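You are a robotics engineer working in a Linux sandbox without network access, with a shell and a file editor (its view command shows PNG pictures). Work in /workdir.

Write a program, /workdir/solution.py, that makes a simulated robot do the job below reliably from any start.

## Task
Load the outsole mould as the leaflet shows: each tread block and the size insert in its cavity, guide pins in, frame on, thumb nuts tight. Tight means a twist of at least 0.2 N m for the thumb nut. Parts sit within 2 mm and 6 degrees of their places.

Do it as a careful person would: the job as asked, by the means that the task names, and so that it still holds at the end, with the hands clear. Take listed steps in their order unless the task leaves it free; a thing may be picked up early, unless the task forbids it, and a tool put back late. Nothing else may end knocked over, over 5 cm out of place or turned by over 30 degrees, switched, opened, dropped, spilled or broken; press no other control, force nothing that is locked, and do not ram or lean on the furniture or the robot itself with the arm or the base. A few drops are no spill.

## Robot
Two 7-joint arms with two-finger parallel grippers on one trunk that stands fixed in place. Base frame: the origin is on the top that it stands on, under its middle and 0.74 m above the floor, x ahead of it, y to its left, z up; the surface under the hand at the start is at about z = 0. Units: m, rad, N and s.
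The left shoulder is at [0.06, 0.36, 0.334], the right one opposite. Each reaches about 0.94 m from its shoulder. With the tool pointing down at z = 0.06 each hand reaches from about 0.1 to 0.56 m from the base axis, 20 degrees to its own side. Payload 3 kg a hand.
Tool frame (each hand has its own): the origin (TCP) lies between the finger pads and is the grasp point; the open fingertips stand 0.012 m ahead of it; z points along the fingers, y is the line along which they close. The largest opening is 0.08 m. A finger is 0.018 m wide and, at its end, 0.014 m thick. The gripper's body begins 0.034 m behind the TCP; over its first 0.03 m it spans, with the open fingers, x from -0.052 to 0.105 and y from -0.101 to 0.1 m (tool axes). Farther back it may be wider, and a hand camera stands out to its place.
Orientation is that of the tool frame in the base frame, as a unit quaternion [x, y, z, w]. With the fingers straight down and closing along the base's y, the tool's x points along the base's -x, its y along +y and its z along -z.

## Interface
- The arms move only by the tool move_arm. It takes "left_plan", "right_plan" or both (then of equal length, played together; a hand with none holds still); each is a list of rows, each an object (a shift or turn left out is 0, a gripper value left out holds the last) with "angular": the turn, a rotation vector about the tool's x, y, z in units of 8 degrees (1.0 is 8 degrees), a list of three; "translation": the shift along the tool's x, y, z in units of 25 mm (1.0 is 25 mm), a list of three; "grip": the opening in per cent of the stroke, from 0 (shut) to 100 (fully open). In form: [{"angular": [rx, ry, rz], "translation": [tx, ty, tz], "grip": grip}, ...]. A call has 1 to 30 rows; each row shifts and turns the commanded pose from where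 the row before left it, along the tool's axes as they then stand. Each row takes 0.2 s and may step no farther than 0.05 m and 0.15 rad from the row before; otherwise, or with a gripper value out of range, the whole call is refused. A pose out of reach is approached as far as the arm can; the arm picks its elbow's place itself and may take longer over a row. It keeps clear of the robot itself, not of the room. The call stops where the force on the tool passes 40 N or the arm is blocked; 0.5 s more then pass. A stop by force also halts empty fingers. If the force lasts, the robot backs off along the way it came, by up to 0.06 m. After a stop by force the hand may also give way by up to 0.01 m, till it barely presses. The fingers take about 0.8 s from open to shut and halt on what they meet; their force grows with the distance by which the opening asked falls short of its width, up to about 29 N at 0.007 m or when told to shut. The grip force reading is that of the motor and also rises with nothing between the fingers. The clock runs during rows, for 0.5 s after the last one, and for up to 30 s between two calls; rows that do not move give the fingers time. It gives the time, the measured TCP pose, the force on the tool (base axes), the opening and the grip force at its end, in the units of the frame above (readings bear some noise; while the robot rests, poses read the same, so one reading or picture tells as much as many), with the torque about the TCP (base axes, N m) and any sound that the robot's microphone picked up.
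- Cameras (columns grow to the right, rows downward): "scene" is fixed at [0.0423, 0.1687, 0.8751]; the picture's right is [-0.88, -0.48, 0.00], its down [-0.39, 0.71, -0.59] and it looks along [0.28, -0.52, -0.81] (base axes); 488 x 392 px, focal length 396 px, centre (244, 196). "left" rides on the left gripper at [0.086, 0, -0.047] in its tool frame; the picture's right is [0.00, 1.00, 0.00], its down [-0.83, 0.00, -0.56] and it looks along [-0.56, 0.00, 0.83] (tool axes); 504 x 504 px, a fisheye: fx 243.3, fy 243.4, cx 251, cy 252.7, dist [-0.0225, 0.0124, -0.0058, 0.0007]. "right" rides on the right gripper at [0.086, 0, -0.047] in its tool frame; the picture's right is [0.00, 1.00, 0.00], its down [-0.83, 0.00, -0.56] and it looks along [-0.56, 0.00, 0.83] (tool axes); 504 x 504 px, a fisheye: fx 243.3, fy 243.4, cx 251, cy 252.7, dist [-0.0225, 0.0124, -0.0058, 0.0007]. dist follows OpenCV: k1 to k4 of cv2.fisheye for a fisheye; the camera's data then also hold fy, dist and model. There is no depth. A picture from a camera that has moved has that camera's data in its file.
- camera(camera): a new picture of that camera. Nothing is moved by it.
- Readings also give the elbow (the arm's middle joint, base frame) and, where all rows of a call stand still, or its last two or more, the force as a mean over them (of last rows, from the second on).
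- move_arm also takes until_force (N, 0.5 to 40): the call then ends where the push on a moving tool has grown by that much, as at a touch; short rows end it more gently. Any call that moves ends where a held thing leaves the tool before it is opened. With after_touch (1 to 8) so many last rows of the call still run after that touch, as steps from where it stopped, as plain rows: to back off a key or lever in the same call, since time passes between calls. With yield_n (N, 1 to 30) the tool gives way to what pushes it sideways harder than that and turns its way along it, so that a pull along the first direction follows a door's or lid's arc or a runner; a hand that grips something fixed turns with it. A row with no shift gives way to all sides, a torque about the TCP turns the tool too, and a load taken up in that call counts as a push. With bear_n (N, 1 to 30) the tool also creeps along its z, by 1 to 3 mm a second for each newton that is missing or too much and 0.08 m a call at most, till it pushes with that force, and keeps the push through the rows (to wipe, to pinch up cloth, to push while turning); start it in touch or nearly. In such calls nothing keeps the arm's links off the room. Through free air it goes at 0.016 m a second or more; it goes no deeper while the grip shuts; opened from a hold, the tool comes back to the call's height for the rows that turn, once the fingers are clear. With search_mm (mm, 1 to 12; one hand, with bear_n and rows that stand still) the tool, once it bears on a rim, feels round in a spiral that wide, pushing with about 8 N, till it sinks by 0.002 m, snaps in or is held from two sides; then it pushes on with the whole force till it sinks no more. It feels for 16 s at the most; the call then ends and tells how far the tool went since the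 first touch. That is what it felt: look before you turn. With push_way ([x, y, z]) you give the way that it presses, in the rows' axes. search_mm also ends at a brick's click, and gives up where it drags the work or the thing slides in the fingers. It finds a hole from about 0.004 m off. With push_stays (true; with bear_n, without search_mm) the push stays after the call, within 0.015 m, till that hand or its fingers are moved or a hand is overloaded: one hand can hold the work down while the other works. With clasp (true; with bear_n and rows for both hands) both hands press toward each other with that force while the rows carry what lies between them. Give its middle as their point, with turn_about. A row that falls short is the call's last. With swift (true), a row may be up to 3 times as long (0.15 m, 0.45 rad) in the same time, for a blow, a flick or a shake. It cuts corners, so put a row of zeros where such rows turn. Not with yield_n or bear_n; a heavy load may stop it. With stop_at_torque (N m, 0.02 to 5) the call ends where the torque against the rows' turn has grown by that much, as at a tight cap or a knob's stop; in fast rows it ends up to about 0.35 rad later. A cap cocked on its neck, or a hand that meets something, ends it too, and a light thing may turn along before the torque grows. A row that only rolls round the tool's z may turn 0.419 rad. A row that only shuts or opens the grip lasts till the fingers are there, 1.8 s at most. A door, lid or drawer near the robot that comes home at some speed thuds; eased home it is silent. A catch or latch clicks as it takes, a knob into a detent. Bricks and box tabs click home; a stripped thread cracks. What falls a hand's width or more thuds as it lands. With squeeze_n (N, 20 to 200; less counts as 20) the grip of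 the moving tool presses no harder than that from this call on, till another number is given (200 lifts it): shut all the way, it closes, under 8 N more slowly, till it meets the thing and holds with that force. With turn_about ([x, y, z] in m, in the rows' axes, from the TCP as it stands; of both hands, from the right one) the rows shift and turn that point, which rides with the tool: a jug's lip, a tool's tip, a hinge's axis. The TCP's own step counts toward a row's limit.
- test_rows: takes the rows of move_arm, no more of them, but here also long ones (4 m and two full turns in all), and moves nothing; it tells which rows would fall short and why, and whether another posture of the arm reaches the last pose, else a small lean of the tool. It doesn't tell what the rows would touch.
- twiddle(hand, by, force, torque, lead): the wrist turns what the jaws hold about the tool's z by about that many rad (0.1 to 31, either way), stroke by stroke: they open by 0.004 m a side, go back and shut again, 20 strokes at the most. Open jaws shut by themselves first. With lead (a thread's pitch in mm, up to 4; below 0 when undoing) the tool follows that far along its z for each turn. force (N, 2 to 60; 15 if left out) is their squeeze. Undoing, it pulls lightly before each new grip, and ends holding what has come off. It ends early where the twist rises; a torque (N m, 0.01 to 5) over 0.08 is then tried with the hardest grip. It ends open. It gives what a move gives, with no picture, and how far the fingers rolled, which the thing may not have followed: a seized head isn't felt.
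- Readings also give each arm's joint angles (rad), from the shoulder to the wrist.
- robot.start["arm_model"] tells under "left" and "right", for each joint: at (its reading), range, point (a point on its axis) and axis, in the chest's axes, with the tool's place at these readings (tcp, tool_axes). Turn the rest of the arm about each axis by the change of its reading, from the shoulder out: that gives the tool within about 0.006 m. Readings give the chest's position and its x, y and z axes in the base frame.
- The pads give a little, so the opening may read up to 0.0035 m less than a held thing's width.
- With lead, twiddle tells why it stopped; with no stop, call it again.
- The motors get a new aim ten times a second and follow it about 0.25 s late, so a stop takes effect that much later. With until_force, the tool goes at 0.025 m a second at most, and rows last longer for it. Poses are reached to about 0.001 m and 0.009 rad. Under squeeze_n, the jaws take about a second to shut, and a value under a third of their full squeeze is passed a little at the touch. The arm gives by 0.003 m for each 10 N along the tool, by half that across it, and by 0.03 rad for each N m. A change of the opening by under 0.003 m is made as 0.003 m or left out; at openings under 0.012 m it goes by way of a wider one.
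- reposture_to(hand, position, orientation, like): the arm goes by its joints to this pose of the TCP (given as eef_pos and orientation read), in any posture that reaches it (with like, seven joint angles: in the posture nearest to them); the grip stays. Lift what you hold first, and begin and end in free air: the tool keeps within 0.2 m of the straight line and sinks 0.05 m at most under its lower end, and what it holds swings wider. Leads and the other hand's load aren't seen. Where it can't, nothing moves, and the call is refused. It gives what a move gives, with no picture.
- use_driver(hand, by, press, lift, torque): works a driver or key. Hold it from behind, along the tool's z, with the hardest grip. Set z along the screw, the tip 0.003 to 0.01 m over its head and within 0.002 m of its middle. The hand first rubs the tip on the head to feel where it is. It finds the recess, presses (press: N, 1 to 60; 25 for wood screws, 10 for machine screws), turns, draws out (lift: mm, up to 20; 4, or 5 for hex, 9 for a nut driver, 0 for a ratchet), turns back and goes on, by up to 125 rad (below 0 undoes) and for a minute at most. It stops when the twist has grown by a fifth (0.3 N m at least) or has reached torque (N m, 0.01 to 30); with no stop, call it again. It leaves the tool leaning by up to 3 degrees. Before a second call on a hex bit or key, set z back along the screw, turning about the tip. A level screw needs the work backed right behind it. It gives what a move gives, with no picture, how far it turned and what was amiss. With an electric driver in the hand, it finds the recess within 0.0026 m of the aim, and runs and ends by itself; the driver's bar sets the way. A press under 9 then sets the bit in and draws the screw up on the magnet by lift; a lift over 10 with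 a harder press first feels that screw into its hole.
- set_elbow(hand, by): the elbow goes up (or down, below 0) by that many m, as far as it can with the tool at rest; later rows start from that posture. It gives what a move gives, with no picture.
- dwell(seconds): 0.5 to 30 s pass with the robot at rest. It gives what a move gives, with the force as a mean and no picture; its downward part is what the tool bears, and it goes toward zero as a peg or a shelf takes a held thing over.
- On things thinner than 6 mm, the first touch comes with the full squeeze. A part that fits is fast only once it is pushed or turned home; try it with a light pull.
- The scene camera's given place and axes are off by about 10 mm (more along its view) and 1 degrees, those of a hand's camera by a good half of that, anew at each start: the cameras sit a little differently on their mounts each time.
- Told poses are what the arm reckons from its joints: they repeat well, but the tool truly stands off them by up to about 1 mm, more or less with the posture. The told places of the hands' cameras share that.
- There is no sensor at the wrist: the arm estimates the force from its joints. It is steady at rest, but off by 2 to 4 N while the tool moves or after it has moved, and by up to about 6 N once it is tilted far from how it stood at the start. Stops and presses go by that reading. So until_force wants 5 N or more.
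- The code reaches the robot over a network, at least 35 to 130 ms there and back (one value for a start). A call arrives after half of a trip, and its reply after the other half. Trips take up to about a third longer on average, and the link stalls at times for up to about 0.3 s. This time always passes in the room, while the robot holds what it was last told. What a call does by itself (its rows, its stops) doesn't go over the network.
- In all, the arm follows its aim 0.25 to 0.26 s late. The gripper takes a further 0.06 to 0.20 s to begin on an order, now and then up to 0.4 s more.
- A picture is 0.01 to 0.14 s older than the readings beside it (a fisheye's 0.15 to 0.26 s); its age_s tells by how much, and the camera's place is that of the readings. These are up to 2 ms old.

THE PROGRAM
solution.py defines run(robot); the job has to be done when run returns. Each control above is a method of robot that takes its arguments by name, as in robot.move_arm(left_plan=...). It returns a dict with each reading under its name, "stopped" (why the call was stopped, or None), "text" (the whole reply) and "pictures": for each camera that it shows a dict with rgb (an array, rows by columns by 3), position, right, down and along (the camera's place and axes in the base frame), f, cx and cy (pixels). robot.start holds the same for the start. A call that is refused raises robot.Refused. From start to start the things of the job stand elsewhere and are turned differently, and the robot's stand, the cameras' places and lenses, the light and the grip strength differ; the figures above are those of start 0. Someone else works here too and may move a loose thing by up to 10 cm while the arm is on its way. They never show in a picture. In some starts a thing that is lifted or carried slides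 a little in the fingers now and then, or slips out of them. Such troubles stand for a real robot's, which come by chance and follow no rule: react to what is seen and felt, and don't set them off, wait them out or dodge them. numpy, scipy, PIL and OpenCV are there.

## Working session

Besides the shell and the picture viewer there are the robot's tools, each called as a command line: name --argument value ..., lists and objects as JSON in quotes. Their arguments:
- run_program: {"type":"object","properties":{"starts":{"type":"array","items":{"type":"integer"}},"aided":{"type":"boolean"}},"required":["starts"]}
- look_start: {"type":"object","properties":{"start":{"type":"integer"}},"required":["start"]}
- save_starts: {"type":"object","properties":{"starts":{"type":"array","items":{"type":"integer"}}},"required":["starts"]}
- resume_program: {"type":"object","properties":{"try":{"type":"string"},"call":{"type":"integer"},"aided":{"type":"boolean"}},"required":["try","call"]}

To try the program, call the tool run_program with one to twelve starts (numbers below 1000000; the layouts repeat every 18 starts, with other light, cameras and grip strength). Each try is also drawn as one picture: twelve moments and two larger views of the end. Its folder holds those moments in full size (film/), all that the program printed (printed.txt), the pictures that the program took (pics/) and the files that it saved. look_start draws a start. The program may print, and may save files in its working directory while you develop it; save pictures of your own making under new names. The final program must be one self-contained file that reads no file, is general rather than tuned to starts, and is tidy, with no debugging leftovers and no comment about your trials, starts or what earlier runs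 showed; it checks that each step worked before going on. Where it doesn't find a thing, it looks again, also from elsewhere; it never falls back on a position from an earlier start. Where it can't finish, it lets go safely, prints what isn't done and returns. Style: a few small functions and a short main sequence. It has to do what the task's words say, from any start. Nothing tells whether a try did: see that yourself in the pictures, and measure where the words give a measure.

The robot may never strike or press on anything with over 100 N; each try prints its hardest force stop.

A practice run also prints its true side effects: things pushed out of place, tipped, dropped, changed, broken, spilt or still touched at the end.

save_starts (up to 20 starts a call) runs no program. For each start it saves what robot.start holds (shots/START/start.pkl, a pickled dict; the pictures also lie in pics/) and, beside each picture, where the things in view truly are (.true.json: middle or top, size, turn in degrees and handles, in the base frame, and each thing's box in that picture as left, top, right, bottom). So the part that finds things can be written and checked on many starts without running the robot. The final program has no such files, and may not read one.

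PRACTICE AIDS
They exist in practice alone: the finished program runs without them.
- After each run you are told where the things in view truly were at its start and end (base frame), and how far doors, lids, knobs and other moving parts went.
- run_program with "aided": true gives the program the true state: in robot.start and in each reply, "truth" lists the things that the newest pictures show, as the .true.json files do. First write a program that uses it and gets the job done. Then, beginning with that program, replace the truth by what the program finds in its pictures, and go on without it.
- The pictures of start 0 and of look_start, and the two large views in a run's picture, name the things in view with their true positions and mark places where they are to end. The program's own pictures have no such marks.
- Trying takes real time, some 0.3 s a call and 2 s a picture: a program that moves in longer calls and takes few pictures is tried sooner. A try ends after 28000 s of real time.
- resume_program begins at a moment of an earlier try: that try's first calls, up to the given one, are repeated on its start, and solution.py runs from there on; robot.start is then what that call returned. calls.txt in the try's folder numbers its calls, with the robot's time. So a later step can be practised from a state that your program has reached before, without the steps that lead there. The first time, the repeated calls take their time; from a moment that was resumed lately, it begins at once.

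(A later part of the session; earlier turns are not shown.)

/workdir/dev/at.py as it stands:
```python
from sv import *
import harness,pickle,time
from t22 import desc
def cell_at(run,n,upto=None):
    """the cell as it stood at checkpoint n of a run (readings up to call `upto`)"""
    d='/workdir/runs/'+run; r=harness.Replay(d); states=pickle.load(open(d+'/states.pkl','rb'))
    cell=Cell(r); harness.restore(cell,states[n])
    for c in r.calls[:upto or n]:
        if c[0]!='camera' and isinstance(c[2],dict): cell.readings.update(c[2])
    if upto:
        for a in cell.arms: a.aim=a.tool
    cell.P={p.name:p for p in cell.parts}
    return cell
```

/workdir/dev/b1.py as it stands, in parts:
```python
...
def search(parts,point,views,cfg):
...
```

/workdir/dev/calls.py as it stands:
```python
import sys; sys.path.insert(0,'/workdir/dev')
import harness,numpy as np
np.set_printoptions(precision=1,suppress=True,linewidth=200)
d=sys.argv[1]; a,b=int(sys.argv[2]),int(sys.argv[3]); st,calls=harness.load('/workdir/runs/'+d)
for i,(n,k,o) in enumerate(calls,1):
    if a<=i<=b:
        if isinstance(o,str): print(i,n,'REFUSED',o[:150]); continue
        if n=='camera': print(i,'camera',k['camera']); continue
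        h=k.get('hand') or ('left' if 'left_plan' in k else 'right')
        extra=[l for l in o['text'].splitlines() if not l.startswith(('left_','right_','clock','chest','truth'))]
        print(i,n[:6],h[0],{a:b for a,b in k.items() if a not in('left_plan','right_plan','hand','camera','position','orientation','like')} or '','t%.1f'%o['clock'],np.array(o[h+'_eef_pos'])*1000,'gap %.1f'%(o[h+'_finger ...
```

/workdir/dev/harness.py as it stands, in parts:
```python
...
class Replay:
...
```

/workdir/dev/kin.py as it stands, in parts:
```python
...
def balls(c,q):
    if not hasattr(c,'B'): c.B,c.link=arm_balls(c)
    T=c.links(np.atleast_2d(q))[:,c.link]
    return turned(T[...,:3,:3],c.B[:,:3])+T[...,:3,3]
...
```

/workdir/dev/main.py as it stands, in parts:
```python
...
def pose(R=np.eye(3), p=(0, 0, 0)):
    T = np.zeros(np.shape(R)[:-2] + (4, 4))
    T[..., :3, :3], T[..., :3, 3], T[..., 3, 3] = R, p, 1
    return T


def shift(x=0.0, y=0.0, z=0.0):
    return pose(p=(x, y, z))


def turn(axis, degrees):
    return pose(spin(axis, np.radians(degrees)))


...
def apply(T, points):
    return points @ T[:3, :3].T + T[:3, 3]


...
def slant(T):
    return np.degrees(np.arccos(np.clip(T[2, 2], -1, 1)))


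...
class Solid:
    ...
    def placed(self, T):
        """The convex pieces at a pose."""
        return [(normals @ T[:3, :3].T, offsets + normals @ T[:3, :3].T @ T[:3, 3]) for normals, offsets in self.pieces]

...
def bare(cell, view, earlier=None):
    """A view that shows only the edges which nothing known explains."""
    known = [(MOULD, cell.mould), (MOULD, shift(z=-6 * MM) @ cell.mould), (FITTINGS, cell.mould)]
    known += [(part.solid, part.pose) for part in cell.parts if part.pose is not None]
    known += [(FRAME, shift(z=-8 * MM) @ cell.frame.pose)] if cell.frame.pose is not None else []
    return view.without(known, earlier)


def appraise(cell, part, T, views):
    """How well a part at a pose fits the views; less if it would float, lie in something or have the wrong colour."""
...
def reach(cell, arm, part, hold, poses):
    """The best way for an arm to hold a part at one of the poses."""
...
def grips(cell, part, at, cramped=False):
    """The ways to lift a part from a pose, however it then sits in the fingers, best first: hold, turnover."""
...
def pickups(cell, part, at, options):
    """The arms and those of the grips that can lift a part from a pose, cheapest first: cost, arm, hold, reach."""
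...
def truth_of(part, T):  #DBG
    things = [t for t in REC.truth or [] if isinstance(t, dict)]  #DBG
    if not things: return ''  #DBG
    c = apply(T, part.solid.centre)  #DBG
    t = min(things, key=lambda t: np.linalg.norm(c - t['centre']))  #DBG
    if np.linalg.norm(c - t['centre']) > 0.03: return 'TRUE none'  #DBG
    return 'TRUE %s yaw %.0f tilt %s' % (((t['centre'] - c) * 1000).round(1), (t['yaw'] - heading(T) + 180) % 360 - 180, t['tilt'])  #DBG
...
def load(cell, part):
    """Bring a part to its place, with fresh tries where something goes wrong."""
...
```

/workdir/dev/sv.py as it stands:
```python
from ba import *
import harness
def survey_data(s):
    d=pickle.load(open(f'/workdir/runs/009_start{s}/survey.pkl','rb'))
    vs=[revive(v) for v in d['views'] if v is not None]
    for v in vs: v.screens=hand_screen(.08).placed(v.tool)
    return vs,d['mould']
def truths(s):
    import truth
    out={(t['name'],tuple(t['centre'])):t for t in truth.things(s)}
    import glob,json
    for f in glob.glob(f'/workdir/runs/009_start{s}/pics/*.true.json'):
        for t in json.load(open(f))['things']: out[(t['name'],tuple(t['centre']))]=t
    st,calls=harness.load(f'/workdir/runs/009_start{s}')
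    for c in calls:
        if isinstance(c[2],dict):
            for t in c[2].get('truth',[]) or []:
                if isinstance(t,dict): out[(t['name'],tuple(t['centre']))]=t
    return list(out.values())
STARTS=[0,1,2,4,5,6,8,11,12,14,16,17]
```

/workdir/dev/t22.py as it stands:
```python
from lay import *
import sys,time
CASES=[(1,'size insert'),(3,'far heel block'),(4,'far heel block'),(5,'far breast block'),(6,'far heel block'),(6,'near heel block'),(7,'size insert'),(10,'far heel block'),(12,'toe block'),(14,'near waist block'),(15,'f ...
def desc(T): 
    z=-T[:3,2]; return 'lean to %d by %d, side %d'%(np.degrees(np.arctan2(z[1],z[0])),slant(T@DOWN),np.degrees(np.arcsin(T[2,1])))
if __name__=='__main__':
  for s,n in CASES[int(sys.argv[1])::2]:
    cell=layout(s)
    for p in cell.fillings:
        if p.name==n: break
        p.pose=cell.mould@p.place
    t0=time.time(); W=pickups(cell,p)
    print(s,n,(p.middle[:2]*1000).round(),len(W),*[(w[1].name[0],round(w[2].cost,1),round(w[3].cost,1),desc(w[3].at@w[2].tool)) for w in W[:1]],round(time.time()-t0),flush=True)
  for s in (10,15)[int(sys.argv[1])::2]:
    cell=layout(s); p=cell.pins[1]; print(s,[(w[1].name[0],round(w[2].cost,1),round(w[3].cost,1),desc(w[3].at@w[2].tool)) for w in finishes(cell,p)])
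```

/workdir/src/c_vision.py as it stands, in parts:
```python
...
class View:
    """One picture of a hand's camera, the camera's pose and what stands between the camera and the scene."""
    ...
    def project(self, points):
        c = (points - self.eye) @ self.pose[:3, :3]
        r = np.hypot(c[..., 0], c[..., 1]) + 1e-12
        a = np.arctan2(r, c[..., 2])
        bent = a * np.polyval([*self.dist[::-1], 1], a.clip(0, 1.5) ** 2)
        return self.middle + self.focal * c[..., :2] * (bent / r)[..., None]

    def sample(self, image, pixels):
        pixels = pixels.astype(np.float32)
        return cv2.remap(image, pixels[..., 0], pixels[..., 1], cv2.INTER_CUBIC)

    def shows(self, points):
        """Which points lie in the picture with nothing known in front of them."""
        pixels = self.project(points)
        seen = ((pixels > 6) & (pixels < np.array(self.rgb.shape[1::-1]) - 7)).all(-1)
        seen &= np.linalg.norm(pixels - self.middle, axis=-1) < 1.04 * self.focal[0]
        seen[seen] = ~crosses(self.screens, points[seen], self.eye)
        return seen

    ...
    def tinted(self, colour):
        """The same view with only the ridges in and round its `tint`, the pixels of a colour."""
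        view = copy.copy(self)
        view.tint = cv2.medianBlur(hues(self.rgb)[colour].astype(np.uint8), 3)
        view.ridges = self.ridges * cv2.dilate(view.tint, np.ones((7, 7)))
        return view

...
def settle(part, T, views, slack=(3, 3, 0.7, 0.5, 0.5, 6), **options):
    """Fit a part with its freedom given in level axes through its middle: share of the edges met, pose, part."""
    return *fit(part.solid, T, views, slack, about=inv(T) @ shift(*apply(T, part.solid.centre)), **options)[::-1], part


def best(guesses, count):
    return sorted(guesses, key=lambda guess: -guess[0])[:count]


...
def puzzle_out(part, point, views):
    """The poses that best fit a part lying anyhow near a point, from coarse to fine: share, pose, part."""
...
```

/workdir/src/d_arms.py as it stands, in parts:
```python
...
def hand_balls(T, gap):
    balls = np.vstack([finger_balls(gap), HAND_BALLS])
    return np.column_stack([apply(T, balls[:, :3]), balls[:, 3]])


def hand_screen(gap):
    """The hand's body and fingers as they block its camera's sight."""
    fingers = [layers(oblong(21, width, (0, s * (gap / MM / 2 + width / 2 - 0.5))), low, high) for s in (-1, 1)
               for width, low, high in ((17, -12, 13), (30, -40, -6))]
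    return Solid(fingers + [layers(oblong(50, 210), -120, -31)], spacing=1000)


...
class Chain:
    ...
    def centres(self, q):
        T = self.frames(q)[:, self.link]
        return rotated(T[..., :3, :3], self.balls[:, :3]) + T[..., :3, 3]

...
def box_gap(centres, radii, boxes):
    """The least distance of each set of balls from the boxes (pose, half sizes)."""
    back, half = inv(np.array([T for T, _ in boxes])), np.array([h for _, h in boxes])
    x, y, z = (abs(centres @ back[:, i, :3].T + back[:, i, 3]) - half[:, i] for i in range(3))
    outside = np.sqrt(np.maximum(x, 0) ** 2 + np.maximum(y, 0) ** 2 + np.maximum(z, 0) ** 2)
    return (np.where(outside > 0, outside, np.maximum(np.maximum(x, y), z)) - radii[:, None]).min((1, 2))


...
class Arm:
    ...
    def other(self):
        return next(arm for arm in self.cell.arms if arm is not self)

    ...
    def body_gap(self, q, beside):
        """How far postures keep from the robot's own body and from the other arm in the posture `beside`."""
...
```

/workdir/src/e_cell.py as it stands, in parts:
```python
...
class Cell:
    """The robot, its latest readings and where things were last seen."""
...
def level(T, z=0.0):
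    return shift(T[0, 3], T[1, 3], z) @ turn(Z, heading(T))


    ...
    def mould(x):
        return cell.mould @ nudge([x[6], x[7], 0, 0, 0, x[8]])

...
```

```bash
cd /workdir/dev; cat bench.py | head -40; cat > l2.py <<'E'
from at import *
run='038_start124'; st,calls=harness.load('/workdir/runs/'+run)
def views_upto(cell,n,calls=calls):
    out=[]
    for k in range(n,0,-1):
        if calls[k-1][0]=='camera':
            name,pic=list(calls[k-1][2]['pictures'].items())[0]; arm=cell.arms[name=='right']
            v=View(pic,arm.mount); v.tool=v.told@inv(arm.lens); g=[c[2][name+'_finger_gap'] for c in calls[:k] if c[0]!='camera' and isinstance(c[2],dict)][-1]
            v.screens=hand_screen(g).placed(v.tool); v.k=k; out.append(v)
            if len(out)==3: return out
if __name__=='__main__':
  for n in (617,639,774):
    cell=cell_at(run,611); pin=cell.pins[0]; main.REC=cell.robot; cell.robot.truth=calls[n-1][2].get("truth")
    vs=views_upto(cell,n); T=cell.mould@shift(-.240,.003,0)
    print(n,[v.k for v in vs],truth_of(pin,T))
    print(' raw',[round(settle(pin,T,[v],(2,2,0,0,0,0),reaches=(2.5,1.5))[0],2) for v in vs], round(settle(pin,T,vs,(2,2,0,0,0,0),reaches=(2.5,1.5))[0],2))
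    tv=[bare(cell,v).tinted('steel') for v in vs]
    points=apply(T,pin.solid.points); middle=apply(T,pin.solid.centre); inner=middle+.5*(points-middle)
    print(' tint',[v.sample(v.tint,v.project(inner)[None])[0,v.shows(inner)].mean().round(2) for v in tv], appraise(cell,pin,T,tv)[0])
    print(' puzzle',[(round(s,2),(apply(inv(cell.mould)@U,pin.solid.centre)*1000).round().tolist()) for s,U,_ in best(puzzle_out(pin,T[:3,3]+.02*Z,tv),3)])
    bv=[bare(cell,v) for v in vs]
    print(' puzzle bare',[(round(s,2),(apply(inv(cell.mould)@U,pin.solid.centre)*1000).round().tolist()) for s,U,_ in best(puzzle_out(pin,T[:3,3]+.02*Z,bv),3)])
E
python3 l2.py
```

```text
from ba import *
import harness,time,os
CASES=pickle.load(open('/workdir/dev/bench.pkl','rb'))
def setup(c):
    r=harness.Replay.__new__(harness.Replay); r.start,r.calls,r.n,r.upto,r.truth,r.clock=c['start'],[],0,10**9,None,0
    main.REC=r
    cell=Cell(r); harness.restore(cell,c['state']); part=next(p for p in cell.parts if p.name==c['name']); part.pose=None; part.done=False
    for p in cell.parts:
        if p.pose is not None and p is not cell.frame and np.linalg.norm(p.middle-c['centre'])<0.012: p.pose=None
    views=[]
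    for i in c['views']:
        v=View(i['pic'],i['mount']); v.tool=i['tool']; v.screens=hand_screen(i['gap']).placed(v.tool); views.append(v)
    return cell,part,views
def right(c,part,T):
    d=np.linalg.norm(apply(T,part.solid.centre)-c['centre'])*1000; t=abs(slant(T)-c['tilt'])
    if part.colour=='steel': t=min(t,abs(180-slant(T)-c['tilt']))
    return d<3 and t<9,d,t
def sheet(ids,name='a',size=90,zoom=2):
    ims=[]
    for i in ids:
        c=CASES[i]; cell,part,views=setup(c)
        row=[overlay(v,[],c['centre'],size,zoom) for v in views]; cv2.putText(row[0],str(i),(2,14),0,.55,(0,255,0),2); ims.append(np.hstack(row))
    ims+=[0*ims[0]]*(-len(ims)%3)
    im=np.vstack([np.hstack(ims[k:k+3]) for k in range(0,len(ims),3)])
    cv2.imwrite(f'/workdir/v/{name}.png',im[...,::-1])
617 [617, 615, 613] TRUE [ 0.2 -0.5  0.5] yaw 12 tilt 0
 raw [np.float64(0.84), np.float64(0.81), np.float64(0.73)] 0.78
 tint [np.float64(0.0), np.float64(0.0), np.float64(0.0)] 0.0
 puzzle [(np.float64(0.03), [-207.0, -9.0, 29.0]), (np.float64(0.03), [-207.0, -9.0, 29.0]), (np.float64(0.03), [-207.0, -9.0, 29.0])]
 puzzle bare [(np.float64(0.78), [-240.0, 3.0, 22.0]), (np.float64(0.78), [-240.0, 3.0, 22.0]), (np.float64(0.78), [-240.0, 3.0, 22.0])]
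639 [639, 636, 634] TRUE [ 0.2 -0.5  0.5] yaw 12 tilt 0
 raw [np.float64(0.62), np.float64(0.94), np.float64(0.84)] 0.73
 tint [np.float64(1.0), np.float64(0.0), np.float64(0.0)] 0.2111064138745081
 puzzle [(np.float64(0.75), [-240.0, 3.0, 22.0]), (np.float64(0.73), [-240.0, 3.0, 22.0]), (np.float64(0.41), [-240.0, 3.0, 42.0])]
 puzzle bare [(np.float64(0.75), [-240.0, 3.0, 22.0]), (np.float64(0.74), [-240.0, 3.0, 22.0]), (np.float64(0.73), [-240.0, 3.0, 22.0])]
774 [774, 771, 769] TRUE [ 0.2 -0.5  0.5] yaw 12 tilt 0
 raw [np.float64(0.77), np.float64(0.93), np.float64(0.83)] 0.75
 tint [np.float64(0.9), np.float64(0.0), np.float64(0.0)] 0.17016921071156546
 puzzle [(np.float64(0.78), [-240.0, 2.0, 22.0]), (np.float64(0.77), [-240.0, 2.0, 22.0]), (np.float64(0.34), [-239.0, 3.0, 42.0])]
 puzzle bare [(np.float64(0.77), [-240.0, 2.0, 22.0]), (np.float64(0.77), [-240.0, 2.0, 22.0]), (np.float64(0.75), [-240.0, 2.0, 22.0])]
```

```bash
cd /workdir/dev; cat > ob.py <<'E'
from at import *
import glob,re
for d in sorted(glob.glob('/workdir/runs/03[1-8]*')):
    try: st,calls=harness.load(d)
    except Exception as e: continue
    r=harness.Replay.__new__(harness.Replay); r.start,r.calls,r.n,r.upto,r.truth,r.clock=st,[],0,10**9,None,0
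    if 'arm_model' not in st: continue
    cell=Cell(r); last=None
    for i,(n,k,o) in enumerate(calls,1):
        if isinstance(o,dict) and n!='camera':
            cell.readings.update(o)
            m=re.search(r"(left|right) hand out of reach.*?\(row \d+: (.*?); short by (\S+) m",o['text'])
            if m:
                arm=cell.arms[m[1]=='right']; ch=arm.chain; q=arm.joints; c=ch.centres(q); R=ch.balls[:,3]; far=ch.link>=3
                g=[[box_gap(c[:,[j]],R[[j]],[b])[0] for b in MAST] for j in np.flatnonzero(far)]; g=np.array(g)
                j,b=np.unravel_index(g.argmin(),g.shape); jj=np.flatnonzero(far)[j]
                T=arm.tool
                if last is None or np.linalg.norm(last-T[:3,3])>1e-3:
                    print(d[-12:],i,m[1],m[2][:30],m[3],(T[:3,3]*1000).round(),'tilt %.0f'%slant(T@DOWN),'body %.0f'%(arm.body_gap(q,arm.other.joints)[0]*1000),'mast %.1f box %d link %d'%(g.min()*1000,b,ch.link[jj]),(apply(inv(T),c[0,jj])*1000).round(),'ball at',(c[0,jj]*1000).round())
                last=T[:3,3]
E
python3 ob.py 2>&1 | tail -60
```

```text
/031_start47 183 left the arm would meet the robot's 0.005 [  87. -224.   56.] tilt 22 body 11 mast 47.6 box 5 link 5 [  -8. -144. -409.] ball at [ 45. -25. 439.]
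/031_start50 548 left the arm is stretched 0.0 [ 325. -347.   54.] tilt 10 body 35 mast 224.0 box 5 link 3 [-250. -392. -324.] ball at [227.  84. 408.]
/032_start37 201 left the arm would meet the robot's 0.014 [ 227. -276.   79.] tilt 15 body 6 mast 146.0 box 5 link 5 [ -90.   97. -265.] ball at [ 129. -120.  312.]
/032_start38 71 right the arm would meet the robot's 0.015 [  53. -220.   57.] tilt 52 body 16 mast 55.5 box 2 link 7 [ -0.  80. -93.] ball at [  18. -118.  114.]
/032_start38 83 right the arm would meet the robot's 0.014 [  51. -222.   56.] tilt 52 body 15 mast 56.1 box 2 link 7 [ -0.  80. -93.] ball at [  16. -119.  113.]
/032_start38 89 right the arm would meet the robot's 0.015 [  52. -221.   58.] tilt 52 body 14 mast 57.0 box 2 link 7 [  0.  80. -92.] ball at [  17. -119.  115.]
/032_start38 95 right the arm would meet the robot's 0.014 [  51. -222.   56.] tilt 52 body 14 mast 36.9 box 5 link 5 [  88.   71. -207.] ball at [ 40. -92. 253.]
/032_start38 117 right the arm would meet the robot's 0.022 [  60. -216.   62.] tilt 51 body 18 mast 51.9 box 5 link 5 [  83.   75. -208.] ball at [ 67. -86. 259.]
/032_start38 139 right the arm would meet the robot's 0.022 [  67. -213.   61.] tilt 52 body 23 mast 57.9 box 2 link 7 [  0.  80. -92.] ball at [  60. -106.  119.]
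/032_start38 145 right the arm would meet the robot's 0.015 [  52. -221.   57.] tilt 52 body 15 mast 55.8 box 2 link 7 [ -0.  80. -92.] ball at [  16. -118.  113.]
/032_start38 171 right the arm would meet the robot's 0.022 [  67. -213.   61.] tilt 52 body 24 mast 56.9 box 2 link 7 [ -0.  80. -93.] ball at [  60. -105.  118.]
/032_start38 177 right the arm would meet the robot's 0.02 [  66. -213.   60.] tilt 52 body 24 mast 55.7 box 2 link 7 [ -0.  80. -92.] ball at [  57. -105.  117.]
/032_start38 198 right the arm would meet the robot's 0.012 [  51. -221.   57.] tilt 51 body 13 mast 57.7 box 2 link 7 [ -0.  80. -92.] ball at [  16. -120.  115.]
/032_start38 204 right the arm would meet the robot's 0.003 [  62. -217.   64.] tilt 52 body 19 mast 51.2 box 5 link 5 [  84.   75. -207.] ball at [ 68. -83. 258.]
/032_start38 210 right the arm would meet the robot's 0.006 [  44. -227.   51.] tilt 52 body 8 mast 45.5 box 4 link 6 [  -0.    0. -207.] ball at [ 97. -73. 179.]
/032_start38 216 right the arm would meet the robot's 0.02 [  66. -213.   60.] tilt 52 body 23 mast 56.3 box 2 link 7 [  0.  80. -92.] ball at [  58. -106.  116.]
/032_start38 222 right the arm would meet the robot's 0.008 [  44. -226.   52.] tilt 52 body 10 mast 47.2 box 4 link 6 [  -0.   -0. -208.] ball at [102. -72. 179.]
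/032_start38 228 right the arm would meet the robot's 0.006 [  44. -227.   52.] tilt 52 body 9 mast 46.5 box 4 link 6 [  -0.   -0. -207.] ball at [100. -73. 179.]
/032_start38 255 right the arm would meet the robot's 0.022 [  67. -213.   62.] tilt 51 body 23 mast 58.6 box 2 link 7 [ -0.  80. -92.] ball at [  59. -106.  120.]
/032_start38 261 right the arm would meet the robot's 0.006 [  44. -227.   52.] tilt 52 body 8 mast 47.5 box 4 link 6 [  -0.    0. -207.] ball at [101. -74. 179.]
/032_start38 268 right the arm would meet the robot's 0.017 [  44. -227.   60.] tilt 52 body 9 mast 54.0 box 4 link 6 [   0.   -0. -207.] ball at [101. -74. 187.]
/033_start24 318 left the arm would meet the robot's 0.006 [ 137. -243.   56.] tilt 22 body 17 mast 117.1 box 5 link 5 [ -43. -104. -207.] ball at [ 110. -136.  264.]
/033_start24 319 left the arm would meet the robot's 0.008 [ 137. -243.   73.] tilt 22 body 9 mast 120.1 box 5 link 5 [ -42. -104. -208.] ball at [ 110. -135.  281.]
/033_start56 901 left the arm would meet the robot's 0.0 [ 188. -310.   51.] tilt 22 body 11 mast 190.1 box 4 link 5 [ -19. -111. -207.] ball at [ 181. -184.  250.]
/036_start23 113 right the arm would meet the robot's 0.009 [164. 266.  60.] tilt 22 body 11 mast 163.2 box 4 link 7 [-10.  91. -45.] ball at [156. 174. 105.]
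/036_start68 787 left the arm would meet the robot's 0.0 [ 187. -309.   49.] tilt 22 body -18 mast 145.7 box 5 link 3 [ 111. -265. -550.] ball at [116.  90. 518.]
/036_start68 805 left the arm would meet the robot's 0.003 [ 188. -306.   70.] tilt 22 body 9 mast 172.6 box 5 link 5 [   6. -112. -207.] ball at [ 157. -169.  259.]
/036_start68 822 left the arm would meet the robot's 0.004 [ 188. -306.   71.] tilt 22 body 7 mast 180.3 box 5 link 5 [  -1. -112. -207.] ball at [ 164. -172.  263.]
/036_start68 839 left the arm would meet the robot's 0.004 [ 188. -305.   70.] tilt 22 body 9 mast 171.9 box 5 link 5 [   7. -112. -207.] ball at [ 156. -168.  260.]
/036_start68 856 left the arm would meet the robot's 0.003 [ 188. -306.   70.] tilt 22 body 11 mast 171.0 box 5 link 5 [  10. -112. -207.] ball at [ 157. -167.  257.]
038_start121 153 right the arm would meet the robot's 0.004 [67.  2. 51.] tilt 46 body 9 mast 15.3 box 4 link 7 [ 10. -30. -45.] ball at [ 91. -29.  90.]
038_start121 230 left the arm would meet the robot's 0.003 [67.  2. 52.] tilt 46 body 10 mast 15.6 box 4 link 7 [ 10. -30. -45.] ball at [ 91. -29.  91.]
038_start121 249 left the arm would meet the robot's 0.004 [69. -0. 53.] tilt 45 body 6 mast 12.2 box 4 link 7 [ 10. -30. -45.] ball at [ 86. -36.  92.]
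038_start121 276 right the arm would meet the robot's 0.025 [58. 31. 26.] tilt 49 body 3 mast 9.0 box 4 link 7 [ 92.  -0. -60.] ball at [ 43.  27. 135.]
038_start121 297 right the arm would meet the robot's 0.003 [57. 32. 54.] tilt 48 body 8 mast 13.9 box 4 link 7 [ 10. -15. -45.] ball at [88. 34. 91.]
038_start121 312 right the arm would meet the robot's 0.003 [57. 33. 53.] tilt 48 body 7 mast 13.2 box 4 link 7 [ 10. -15. -44.] ball at [87. 35. 90.]
038_start121 331 left the arm would meet the robot's 0.004 [60. 31. 52.] tilt 48 body 7 mast 13.4 box 4 link 7 [ 10.  -0. -45.] ball at [86. 39. 90.]
038_start121 347 left the arm would meet the robot's 0.003 [58. 33. 53.] tilt 54 body 11 mast 17.4 box 4 link 7 [ 10. -15. -45.] ball at [91. 37. 88.]
038_start121 365 right the arm would meet the robot's 0.003 [58. 37. 54.] tilt 45 body 8 mast 14.1 box 5 link 7 [ 92.   0. -60.] ball at [ 41.  22. 162.]
038_start121 391 right the arm would meet the robot's 0.003 [57. 33. 53.] tilt 48 body 8 mast 13.6 box 4 link 7 [ 10. -15. -46.] ball at [88. 35. 91.]
038_start121 397 right the arm would meet the robot's 0.004 [59. 32. 53.] tilt 48 body 10 mast 15.6 box 4 link 7 [ 10. -15. -45.] ball at [90. 35. 90.]
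038_start121 467 right the arm would meet the robot's 0.005 [60. 31. 53.] tilt 48 body 9 mast 15.0 box 4 link 7 [ 11.   0. -45.] ball at [81. 46. 91.]
038_start121 482 right the arm would meet the robot's 0.004 [58. 30. 53.] tilt 47 body 8 mast 13.8 box 4 link 7 [ 10.  -0. -45.] ball at [81. 45. 91.]
038_start121 513 right the arm would meet the robot's 0.004 [61. 31. 50.] tilt 52 body 11 mast 16.9 box 4 link 7 [ 10.  -1. -45.] ball at [89. 41. 86.]
038_start121 538 right the arm would meet the robot's 0.004 [58. 32. 53.] tilt 48 body 8 mast 14.2 box 4 link 7 [ 10. -15. -46.] ball at [89. 35. 91.]
038_start121 553 right the arm would meet the robot's 0.004 [59. 31. 52.] tilt 48 body 9 mast 15.1 box 4 link 7 [ 10.  -1. -45.] ball at [82. 46. 90.]
038_start121 568 right the arm would meet the robot's 0.005 [59. 30. 52.] tilt 48 body 8 mast 14.3 box 4 link 7 [ 10.  -0. -45.] ball at [82. 45. 89.]
038_start121 584 right the arm would meet the robot's 0.004 [59. 31. 53.] tilt 49 body 9 mast 15.1 box 4 link 7 [ 10. -15. -45.] ball at [90. 34. 90.]
038_start125 165 left the arm would meet the robot's 0.012 [ 227. -274.   77.] tilt 15 body 9 mast 146.0 box 5 link 5 [ -90.   97. -264.] ball at [ 130. -119.  309.]
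038_start125 773 left the arm would meet the robot's 0.0 [ 187. -308.   51.] tilt 22 body 10 mast 154.1 box 4 link 5 [  30. -108. -207.] ball at [ 157. -161.  232.]
038_start127 826 left the arm would meet the robot's 0.0 [ 189. -311.   50.] tilt 22 body 13 mast 188.3 box 4 link 5 [ -14. -112. -208.] ball at [ 181. -182.  248.]
038_start128 866 left the arm would meet the robot's 0.0 [ 189. -311.   50.] tilt 22 body 15 mast 185.1 box 4 link 5 [  -7. -112. -207.] ball at [ 180. -180.  246.]
038_start137 187 left the arm would meet the robot's 0.006 [  88. -224.   57.] tilt 22 body 21 mast 62.0 box 5 link 6 [  12.  -87. -207.] ball at [  61. -103.  245.]
038_start137 193 left the arm would meet the robot's 0.007 [  89. -225.   58.] tilt 22 body 10 mast 84.1 box 5 link 6 [  -1.  -88. -207.] ball at [  85. -109.  251.]
/038_start29 351 left the arm would meet the robot's 0.005 [  87. -224.   56.] tilt 22 body 21 mast 61.6 box 5 link 6 [  12.  -87. -207.] ball at [  61. -103.  243.]
/038_start29 357 left the arm would meet the robot's 0.005 [  88. -224.   55.] tilt 22 body 11 mast 82.5 box 5 link 6 [  -1.  -87. -207.] ball at [  84. -108.  248.]
```

```bash
cd /workdir/dev; cat sv.py | head -20; cat > l3.py <<'E'
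from at import *
for margin in (0.017,):
  main.MAST_MARGIN=margin
  for n,k in ((116,128),(297,310)):
    cell=cell_at('038_start121',n); main.REC=cell.robot; p=cell.P['far heel block']
    st,calls=harness.load('/workdir/runs/038_start121')
    th=[t for c in calls[n:k] if isinstance(c[2],dict) for t in c[2].get('truth',[]) if 'orange' in t['name'] and np.linalg.norm(np.array(t['centre'][:2])-[.055,.015])<.03][-1]
    T=turn(Z,th['yaw']); p.pose=level(shift(*np.array(th['centre'])-apply(T,p.solid.centre))@T)
    t=time.time(); ways=pickups(cell,p,p.pose,grips(cell,p,p.pose,True))
    print(margin,th['centre'],len(ways),[(round(w[0],1),w[1].name,desc(w[3].at@w[2].tool),round(w[2].width*1000)) for w in ways[:4]],time.time()-t)
E
python3 l3.py
```

```text
from ba import *
import harness
def survey_data(s):
    d=pickle.load(open(f'/workdir/runs/009_start{s}/survey.pkl','rb'))
    vs=[revive(v) for v in d['views'] if v is not None]
    for v in vs: v.screens=hand_screen(.08).placed(v.tool)
    return vs,d['mould']
def truths(s):
    import truth
    out={(t['name'],tuple(t['centre'])):t for t in truth.things(s)}
    import glob,json
    for f in glob.glob(f'/workdir/runs/009_start{s}/pics/*.true.json'):
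        for t in json.load(open(f))['things']: out[(t['name'],tuple(t['centre']))]=t
    st,calls=harness.load(f'/workdir/runs/009_start{s}')
    for c in calls:
        if isinstance(c[2],dict):
            for t in c[2].get('truth',[]) or []:
                if isinstance(t,dict): out[(t['name'],tuple(t['centre']))]=t
    return list(out.values())
STARTS=[0,1,2,4,5,6,8,11,12,14,16,17]
0.017 [0.06, 0.002, 0.01] 0 [] 18.795559644699097
0.017 [0.051, 0.028, 0.01] 35 [(np.float64(5.3), 'right', 'lean to 45 by 58, side 0', 70), (np.float64(5.4), 'right', 'lean to 38 by 58, side 0', 70), (np.float64(5.4), 'right', 'lean to 40 by 56, side 0', 70), (np.float64(5.5), 'right', 'lean to 40 by 55, side 0', 70)] 25.057324647903442
```

```bash
cd /workdir/dev; cat > ob2.py <<'E'
from at import *
import glob,re
for d in sorted(glob.glob('/workdir/runs/03[368]*')):
    try: st,calls=harness.load(d)
    except Exception as e: continue
    r=harness.Replay.__new__(harness.Replay); r.start,r.calls,r.n,r.upto,r.truth,r.clock=st,[],0,10**9,None,0
    if 'arm_model' not in st: continue
    cell=Cell(r); out=[]
    for arm in cell.arms:
        idx=[i for i,c in enumerate(calls,1) if isinstance(c[2],dict) and c[0]!='camera']
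        q=np.array([calls[i-1][2][arm.name+'_joint angles'] for i in idx]); ch=arm.chain; c=ch.centres(q); h=ch.link==7
        g=box_gap(c[:,h],ch.balls[h,3],MAST)
        out+=[(arm.name[0],idx[j],calls[idx[j]-1][0][:4],round(g[j]*1000)) for j in np.flatnonzero(g<0.021)]
    if out: print(d[-12:],len(out),out[:8])
E
python3 ob2.py
```

```text
/033_start21 6 [('l', 236, 'move', 12), ('l', 237, 'move', 12), ('l', 238, 'move', 13), ('r', 106, 'move', 20), ('r', 107, 'move', 20), ('r', 108, 'move', 20)]
/033_start24 14 [('l', 251, 'move', 10), ('l', 252, 'move', 10), ('l', 338, 'move', 15), ('l', 339, 'move', 15), ('l', 340, 'move', 14), ('l', 689, 'move', 19), ('l', 690, 'move', 13), ('l', 691, 'move', 11)]
/033_start30 12 [('l', 60, 'repo', 15), ('l', 61, 'move', 13), ('l', 62, 'move', 7), ('l', 63, 'move', 7), ('l', 64, 'move', 14), ('l', 127, 'move', 15), ('l', 128, 'move', 16), ('l', 129, 'move', 16)]
/033_start32 3 [('l', 203, 'move', 20), ('l', 204, 'move', 15), ('l', 205, 'move', 15)]
/033_start33 6 [('l', 59, 'move', 15), ('l', 60, 'move', 13), ('l', 61, 'move', 13), ('r', 157, 'move', 9), ('r', 158, 'move', 10), ('r', 159, 'move', 10)]
/033_start70 6 [('l', 510, 'move', 21), ('l', 511, 'move', 14), ('l', 512, 'move', 11), ('l', 517, 'move', 21), ('r', 125, 'move', 9), ('r', 126, 'move', 9)]
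/036_start23 8 [('l', 272, 'move', 11), ('l', 273, 'move', 11), ('r', 89, 'move', 19), ('r', 90, 'move', 19), ('r', 91, 'move', 19), ('r', 126, 'move', 20), ('r', 127, 'move', 20), ('r', 128, 'move', 20)]
/036_start26 9 [('l', 286, 'move', 12), ('l', 287, 'move', 10), ('l', 288, 'move', 10), ('r', 103, 'move', 15), ('r', 104, 'move', 11), ('r', 105, 'move', 11), ('r', 108, 'move', 14), ('r', 109, 'move', 14)]
/036_start28 18 [('l', 58, 'move', 21), ('l', 59, 'move', 20), ('l', 60, 'move', 20), ('l', 245, 'move', 20), ('l', 246, 'move', 18), ('l', 247, 'move', 19), ('l', 330, 'move', 18), ('l', 331, 'move', 13)]
/036_start40 6 [('l', 189, 'move', 11), ('l', 190, 'move', 12), ('l', 191, 'move', 12), ('l', 206, 'move', 14), ('l', 207, 'move', 13), ('l', 208, 'move', 13)]
/036_start58 6 [('l', 223, 'move', 11), ('l', 224, 'move', 11), ('l', 225, 'move', 11), ('l', 240, 'move', 16), ('l', 241, 'move', 14), ('l', 242, 'move', 13)]
/036_start61 10 [('l', 57, 'move', 10), ('l', 58, 'move', 8), ('l', 59, 'move', 7), ('l', 501, 'move', 20), ('l', 502, 'move', 13), ('l', 503, 'move', 10), ('r', 105, 'move', 15), ('r', 106, 'move', 11)]
/036_start63 3 [('l', 230, 'move', 11), ('l', 231, 'move', 11), ('l', 232, 'move', 11)]
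/036_start67 8 [('r', 179, 'move', 13), ('r', 180, 'move', 13), ('r', 181, 'move', 13), ('r', 228, 'move', 11), ('r', 229, 'move', 11), ('r', 233, 'move', 16), ('r', 234, 'move', 14), ('r', 235, 'move', 14)]
/036_start68 2 [('l', 217, 'move', 8), ('l', 218, 'move', 8)]
038_start120 5 [('l', 127, 'move', 17), ('l', 128, 'move', 15), ('l', 129, 'move', 15), ('r', 184, 'move', 21), ('r', 185, 'move', 21)]
038_start121 45 [('l', 224, 'repo', 20), ('l', 229, 'move', 16), ('l', 230, 'move', 16), ('l', 248, 'move', 12), ('l', 249, 'move', 12), ('l', 330, 'move', 13), ('l', 331, 'move', 13), ('l', 347, 'move', 17)]
038_start122 2 [('l', 250, 'move', 9), ('l', 251, 'move', 8)]
038_start124 2 [('r', 158, 'move', 21), ('r', 160, 'move', 21)]
038_start134 6 [('l', 278, 'move', 13), ('l', 279, 'move', 11), ('l', 280, 'move', 10), ('r', 103, 'move', 15), ('r', 104, 'move', 10), ('r', 105, 'move', 11)]
038_start137 3 [('l', 108, 'move', 18), ('l', 109, 'move', 16), ('l', 110, 'move', 17)]
/038_start29 3 [('l', 277, 'move', 18), ('l', 278, 'move', 17), ('l', 279, 'move', 16)]
```

```bash
cd /workdir/dev; cat > ob3.py <<'E'
from at import *
import glob,re
rows=[]
for d in sorted(glob.glob('/workdir/runs/03[1-8]*')):
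    try: st,calls=harness.load(d)
    except Exception as e: continue
    r=harness.Replay.__new__(harness.Replay); r.start,r.calls,r.n,r.upto,r.truth,r.clock=st,[],0,10**9,None,0
    if 'arm_model' not in st: continue
    cell=Cell(r)
    for arm in cell.arms:
        idx=[i for i,c in enumerate(calls,1) if isinstance(c[2],dict) and c[0]!='camera']
        q=np.array([calls[i-1][2][arm.name+'_joint angles'] for i in idx]); ch=arm.chain; c=ch.centres(q); h=ch.link==7
        g=box_gap(c[:,h],ch.balls[h,3],MAST)
        for j in np.flatnonzero(g<0.03):
            o=calls[idx[j]-1][2]
            T=pose(Rotation.from_quat(o[arm.name+'_orientation']).as_matrix(),o[arm.name+'_eef_pos'])
            rows.append((d[-12:],idx[j],"robot's body" in o['text'] and arm.name+' hand out' in o['text'],T))
pickle.dump(rows,open('mast.pkl','wb'))
seen=set()
for d,i,bad,T in rows:
    b=hand_balls(T,0)[-len(HAND_BALLS):]
    g=np.array([[box_gap(b[None,[j],:3],b[[j],3],[m])[0] for m in MAST] for j in range(len(b))]); j,k=np.unravel_index(g.argmin(),g.shape)
    key=(bad,j,tuple((b[j,:3]*200).round()))
    if g.min()<0.016 and key not in seen: print(d,i,'BAD' if bad else 'ok','%.0f box %d'%(g.min()*1000,k),(HAND_BALLS[j]*1000).round(),(b[j,:3]*1000).round())
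    seen.add(key)
E
python3 ob3.py | head -90
```

```text
/031_start44 279 ok 12 box 4 [-41.   9. -55.  13.] [ 88. -19. 112.]
/031_start44 280 ok 10 box 4 [-41.   9. -55.  13.] [ 88. -19.  87.]
/031_start44 103 ok 14 box 4 [-41.  -9. -55.  13.] [ 82.  41. 117.]
/031_start44 104 ok 10 box 4 [-41.  -9. -55.  13.] [82. 42. 92.]
/031_start47 202 ok 10 box 4 [ 10. -91. -45.  11.] [ 73. -46.  89.]
/031_start47 203 ok 10 box 4 [  0. -80. -65.  23.] [ 77. -57.  86.]
/031_start48 118 ok 11 box 4 [-10.  76. -45.  11.] [ 86. -33.  96.]
/031_start48 119 ok 11 box 4 [-41.   9. -55.  13.] [86. 38. 92.]
/031_start48 148 ok 14 box 4 [-10.  61. -45.  11.] [ 83. -43.  96.]
/031_start48 149 ok 15 box 4 [-10.  61. -45.  11.] [ 83. -43.  71.]
/031_start48 91 ok 16 box 4 [  0.  80. -92.  23.] [ 71. -61. 118.]
/031_start48 92 ok 12 box 4 [  0.  80. -92.  23.] [ 71. -60. 108.]
/031_start50 206 ok 8 box 4 [ 92.   0. -60.  24.] [ 79.  -7. 131.]
/031_start51 57 ok 14 box 2 [-10.  91. -45.  11.] [  0. -71.  90.]
/031_start51 58 ok 13 box 2 [-10.  91. -45.  11.] [  0. -71.  65.]
/031_start51 213 ok 7 box 4 [-10.  91. -45.  11.] [ 83. -18.  78.]
/031_start51 214 ok 10 box 4 [-10.  91. -45.  11.] [ 84. -18.  68.]
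/031_start51 215 ok 11 box 4 [-10.  91. -45.  11.] [ 84. -19.  67.]
/032_start43 532 ok 14 box 4 [ 92.   0. -60.  24.] [ 98.  -5. 121.]
/032_start43 533 ok 11 box 4 [ 92.   0. -60.  24.] [ 98.  -5. 115.]
/032_start43 60 ok 10 box 4 [ 10.  76. -45.  11.] [84. 35. 93.]
/032_start43 61 ok 12 box 4 [ 10.  76. -45.  11.] [84. 35. 68.]
/032_start43 119 ok 16 box 4 [-41.   9. -55.  13.] [ 86.  39. 118.]
/032_start43 120 ok 11 box 4 [-41.   9. -55.  13.] [86. 39. 93.]
/032_start43 125 ok 10 box 4 [-10. -76. -45.  11.] [79. 41. 81.]
/032_start43 126 ok 10 box 4 [-10. -76. -45.  11.] [79. 41. 72.]
/032_start45 252 ok 10 box 4 [-41.   9. -55.  13.] [ 86. -36. 103.]
/032_start45 253 ok 11 box 4 [-41.   9. -78.  13.] [ 86. -36. 101.]
/032_start46 241 ok 16 box 4 [  0. -80. -65.  23.] [ 93.  51. 113.]
/032_start46 242 ok 14 box 4 [  0. -80. -65.  23.] [93. 50. 88.]
/032_start46 358 ok 15 box 4 [-41.  -9. -78.  13.] [ 57. -51. 115.]
/032_start46 359 ok 13 box 4 [-41.  -9. -78.  13.] [ 57. -52.  90.]
/032_start46 83 ok 7 box 4 [ 10.  91. -45.  11.] [ 83. -14.  74.]
/032_start46 84 ok 12 box 4 [ 10.  91. -45.  11.] [ 83. -13.  63.]
/032_start46 85 ok 13 box 4 [ 10.  91. -45.  11.] [ 83. -13.  62.]
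/032_start46 231 ok 13 box 4 [  0.  80. -65.  23.] [93. 50. 99.]
/032_start46 232 ok 14 box 4 [  0.  80. -65.  23.] [93. 50. 89.]
/032_start46 348 ok 12 box 4 [-41.  -9. -78.  13.] [ 58. -51. 102.]
/032_start46 349 ok 12 box 4 [-41.  -9. -78.  13.] [ 58. -51.  94.]
/032_start49 166 ok 13 box 4 [-41.  -9. -55.  13.] [ 91.  -0. 103.]
/032_start49 167 ok 13 box 4 [-41.  -9. -78.  13.] [ 91.   0. 101.]
/032_start49 243 ok 7 box 4 [  0.  80. -65.  23.] [ 95. -10.  98.]
/032_start49 244 ok 8 box 4 [  0.  80. -65.  23.] [ 96. -10.  88.]
/032_start49 245 ok 8 box 4 [  0.  80. -65.  23.] [ 96. -10.  87.]
/032_start49 248 ok 10 box 4 [-10.  91. -45.  11.] [ 86. -20.  93.]
/032_start66 120 ok 9 box 4 [-10.  76. -45.  11.] [ 84. -32.  96.]
/032_start66 121 ok 11 box 4 [-10.  76. -45.  11.] [ 85. -33.  71.]
/032_start66 93 ok 15 box 4 [  0.  80. -92.  23.] [ 70. -60. 117.]
/032_start66 94 ok 11 box 4 [  0.  80. -92.  23.] [ 70. -60. 106.]
/032_start69 164 ok 8 box 4 [-10.  91. -45.  11.] [ 84. -16.  79.]
/032_start69 165 ok 10 box 4 [-10.  91. -45.  11.] [ 84. -16.  69.]
/033_start21 236 ok 12 box 4 [-10. -91. -45.  11.] [ 80. -44.  97.]
/033_start21 237 ok 12 box 4 [-10. -91. -45.  11.] [ 80. -43.  71.]
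/033_start24 251 ok 9 box 4 [ 92.   0. -60.  24.] [ 73.  -4. 134.]
/033_start24 338 ok 15 box 4 [-41.   9. -55.  13.] [ 89. -41. 103.]
/033_start24 339 ok 15 box 4 [-41.   9. -78.  13.] [ 89. -41. 101.]
/033_start24 690 ok 13 box 4 [ 92.   0. -60.  24.] [ 97.  -4. 120.]
/033_start24 691 ok 11 box 4 [ 92.   0. -60.  24.] [ 97.  -5. 115.]
/033_start24 81 ok 7 box 4 [  0.  80. -65.  23.] [ 94.  20. 109.]
/033_start24 82 ok 6 box 4 [  0.  80. -65.  23.] [94. 21. 84.]
/033_start30 60 ok 15 box 4 [ 10.  91. -45.  11.] [ 78. -37. 122.]
/033_start30 61 ok 13 box 4 [  0.  80. -65.  23.] [101. -29. 101.]
/033_start30 62 ok 7 box 4 [  0.  80. -92.  23.] [ 92. -38.  98.]
/033_start30 127 ok 15 box 4 [ 10. -76. -45.  11.] [ 90. -33.  95.]
/033_start32 204 ok 15 box 4 [-41.   9. -55.  13.] [ 93. -19.  93.]
/033_start33 61 ok 14 box 2 [-10.  91. -45.  11.] [ -3. -72.  65.]
/033_start33 157 ok 8 box 4 [-10.  91. -45.  11.] [ 84. -17.  93.]
/033_start70 125 ok 10 box 4 [ 92.   0. -60.  24.] [ 91.  36. 122.]
/036_start23 272 ok 11 box 4 [ 92.   0. -60.  24.] [ 78. -15. 134.]
/036_start26 104 ok 11 box 4 [-41.  -9. -55.  13.] [82. 42. 93.]
/036_start26 108 ok 14 box 4 [ 10.  91. -45.  11.] [81. 45. 89.]
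/036_start26 109 ok 14 box 4 [  0.  80. -65.  23.] [88. 54. 87.]
/036_start28 331 ok 14 box 4 [-41.  -9. -78.  13.] [ 57. -53.  90.]
/036_start28 95 ok 9 box 4 [ 10.  91. -45.  11.] [ 85. -13.  89.]
/036_start28 235 ok 9 box 4 [-41.   9. -55.  13.] [ 87.   7. 103.]
/036_start28 236 ok 8 box 4 [-41.   9. -78.  13.] [ 86.   7. 101.]
/036_start28 237 ok 9 box 4 [-41.   9. -78.  13.] [ 87.   8. 101.]
/036_start28 321 ok 13 box 4 [-41.  -9. -78.  13.] [ 59. -52.  91.]
/036_start40 189 ok 11 box 4 [-41.   9. -55.  13.] [ 88. -31. 102.]
/036_start40 190 ok 11 box 4 [-41.   9. -78.  13.] [ 88. -31. 101.]
/036_start40 206 ok 14 box 4 [-41.  -9. -55.  13.] [ 91.  25. 112.]
/036_start40 207 ok 13 box 4 [-41.  -9. -55.  13.] [91. 25. 86.]
/036_start61 57 ok 10 box 4 [-41.   9. -55.  13.] [ 84. -33. 113.]
/036_start61 58 ok 7 box 4 [-41.   9. -55.  13.] [ 84. -33.  88.]
/036_start61 105 ok 15 box 4 [-41.   9. -55.  13.] [ 85.  39. 117.]
/036_start63 230 ok 12 box 4 [-41.   9. -55.  13.] [ 88. -36. 104.]
/036_start63 231 ok 11 box 4 [-41.   9. -55.  13.] [ 87. -37.  78.]
/036_start67 180 ok 13 box 4 [-41.  -9. -55.  13.] [91.  1. 78.]
/036_start67 228 ok 11 box 1 [ 92.   0. -60.  24.] [ 22.  70. 107.]
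/036_start67 234 ok 14 box 4 [-41.  -9. -55.  13.] [73. 52. 87.]
```

```bash
cd /workdir/dev; cat > ob4.py <<'E'
from at import *
rows=pickle.load(open('mast.pkl','rb'))
bad=np.array([T for d,i,b,T in rows if b and '121' in d and not 276<=i<=280]); ok=np.array([T for d,i,b,T in rows if not b and '121' not in d])
print(len(bad),len(ok))
res=[]
for x in np.arange(-.04,.11,.005):
  for z in np.arange(-.1,.02,.005):
    p=np.array([x,0,z,1])
    for name,boxes in (('base',MAST[:4]),('bracket',MAST[4:5]),('all',MAST)):
        gb=box_gap((bad@p)[:,None,:3],np.zeros(1),boxes); go=box_gap((ok@p)[:,None,:3],np.zeros(1),boxes)
        res.append((gb.std()+max(gb.mean()-go.min(),0),name,round(x*1000),round(z*1000),(np.array([gb.min(),gb.mean(),gb.max(),go.min()])*1000).round(1)))
for r in sorted(res,key=lambda r:r[0])[:12]: print(r)
for d,i,b,T in rows:
    if '121' in d and (271<=i<=283 or 150<=i<=154): print(i,b,(T[:3,3]*1000).round(),round(np.hypot(*T[:2,3])*1000,1))
print(np.sort(np.hypot(*ok[:,:2,3].T))[:10],np.sort(np.hypot(*bad[:,:2,3].T)))
E
python3 ob4.py; python3 calls.py 038_start121 270 274 200
```

```text
23 481
(np.float64(0.0007993579172468369), 'all', 20, -5, array([ 6.1,  7.1,  9.4, 33.4]))
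(np.float64(0.0008049164150592954), 'bracket', 50, -20, array([-1. ,  1.1,  3.1,  7. ]))
(np.float64(0.0008094635930568556), 'all', 35, 0, array([-4.1, -1.7, -1. , 19.7]))
(np.float64(0.0008170387227723219), 'all', 50, -20, array([-1. ,  1.1,  3.1,  7. ]))
(np.float64(0.0008352114559445935), 'all', 25, -5, array([ 2.2,  3.5,  5.4, 30.2]))
(np.float64(0.0008415519435653086), 'all', 30, -5, array([-1.4, -0.1,  2.1, 26.3]))
(np.float64(0.0008559313523305074), 'all', -10, -10, array([28.9, 30.1, 32.1, 36.2]))
(np.float64(0.0008611792445115538), 'all', 50, -15, array([-4.5, -2.2,  0.2,  6. ]))
(np.float64(0.000886577005866334), 'all', 15, -5, array([ 9.4, 10.7, 13.4, 36.7]))
(np.float64(0.0008884526035112665), 'all', -5, -10, array([24.4, 25.6, 27.9, 41.2]))
(np.float64(0.0009034491724450173), 'all', 0, -10, array([20.1, 21.3, 23.4, 46.2]))
(np.float64(0.0009639859713795299), 'all', 10, -5, array([12.8, 14.1, 16.2, 39.9]))
152 False [67.  2. 53.] 67.1
153 True [67.  2. 51.] 67.3
273 False [58. 31. 51.] 65.5
274 False [58. 31. 26.] 66.1
275 False [58. 31. 26.] 66.1
276 True [58. 31. 26.] 66.0
277 True [58. 31. 26.] 66.0
278 True [58. 31. 26.] 66.0
279 True [58. 31. 26.] 66.0
280 False [58. 31. 26.] 66.0
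281 False [58. 31. 26.] 66.0
282 True [58. 31. 26.] 66.0
[0.09 0.09 0.1  0.1  0.11 0.11 0.11 0.11 0.11 0.11] [0.07 0.07 0.07 0.07 0.07 0.07 0.07 0.07 0.07 0.07 0.07 0.07 0.07 0.07 0.07 0.07 0.07 0.07 0.07 0.07 0.07 0.07 0.07]
270 repost r  t775.6 [93.7 42.  84.3] gap 24.0 F [ 0.3  0.9 -0.6] T [-0.07, 0.09, 0.12] 
271 move_a r  t776.8 [93.6 42.  84.2] gap 79.8 F [ 0.1  1.1 -0.5] T [-0.08, 0.06, 0.15] right joints allow a turn about the tool's z of: [1.745, -5.236]
272 camera right
273 move_a r  t778.8 [57.7 31.  50.9] gap 79.8 F [ 1.6  0.7 -0.4] T [0.15, 0.25, 0.22] right joints allow a turn about the tool's z of: [0.698, -1.047]
274 move_a r {'until_force': 11} t780.8 [58.2 31.3 25.9] gap 79.8 F [0.1 0.2 0.4] T [0.1, 0.0, 0.11] right joints allow a turn about the tool's z of: [0.0, -0.524]
```

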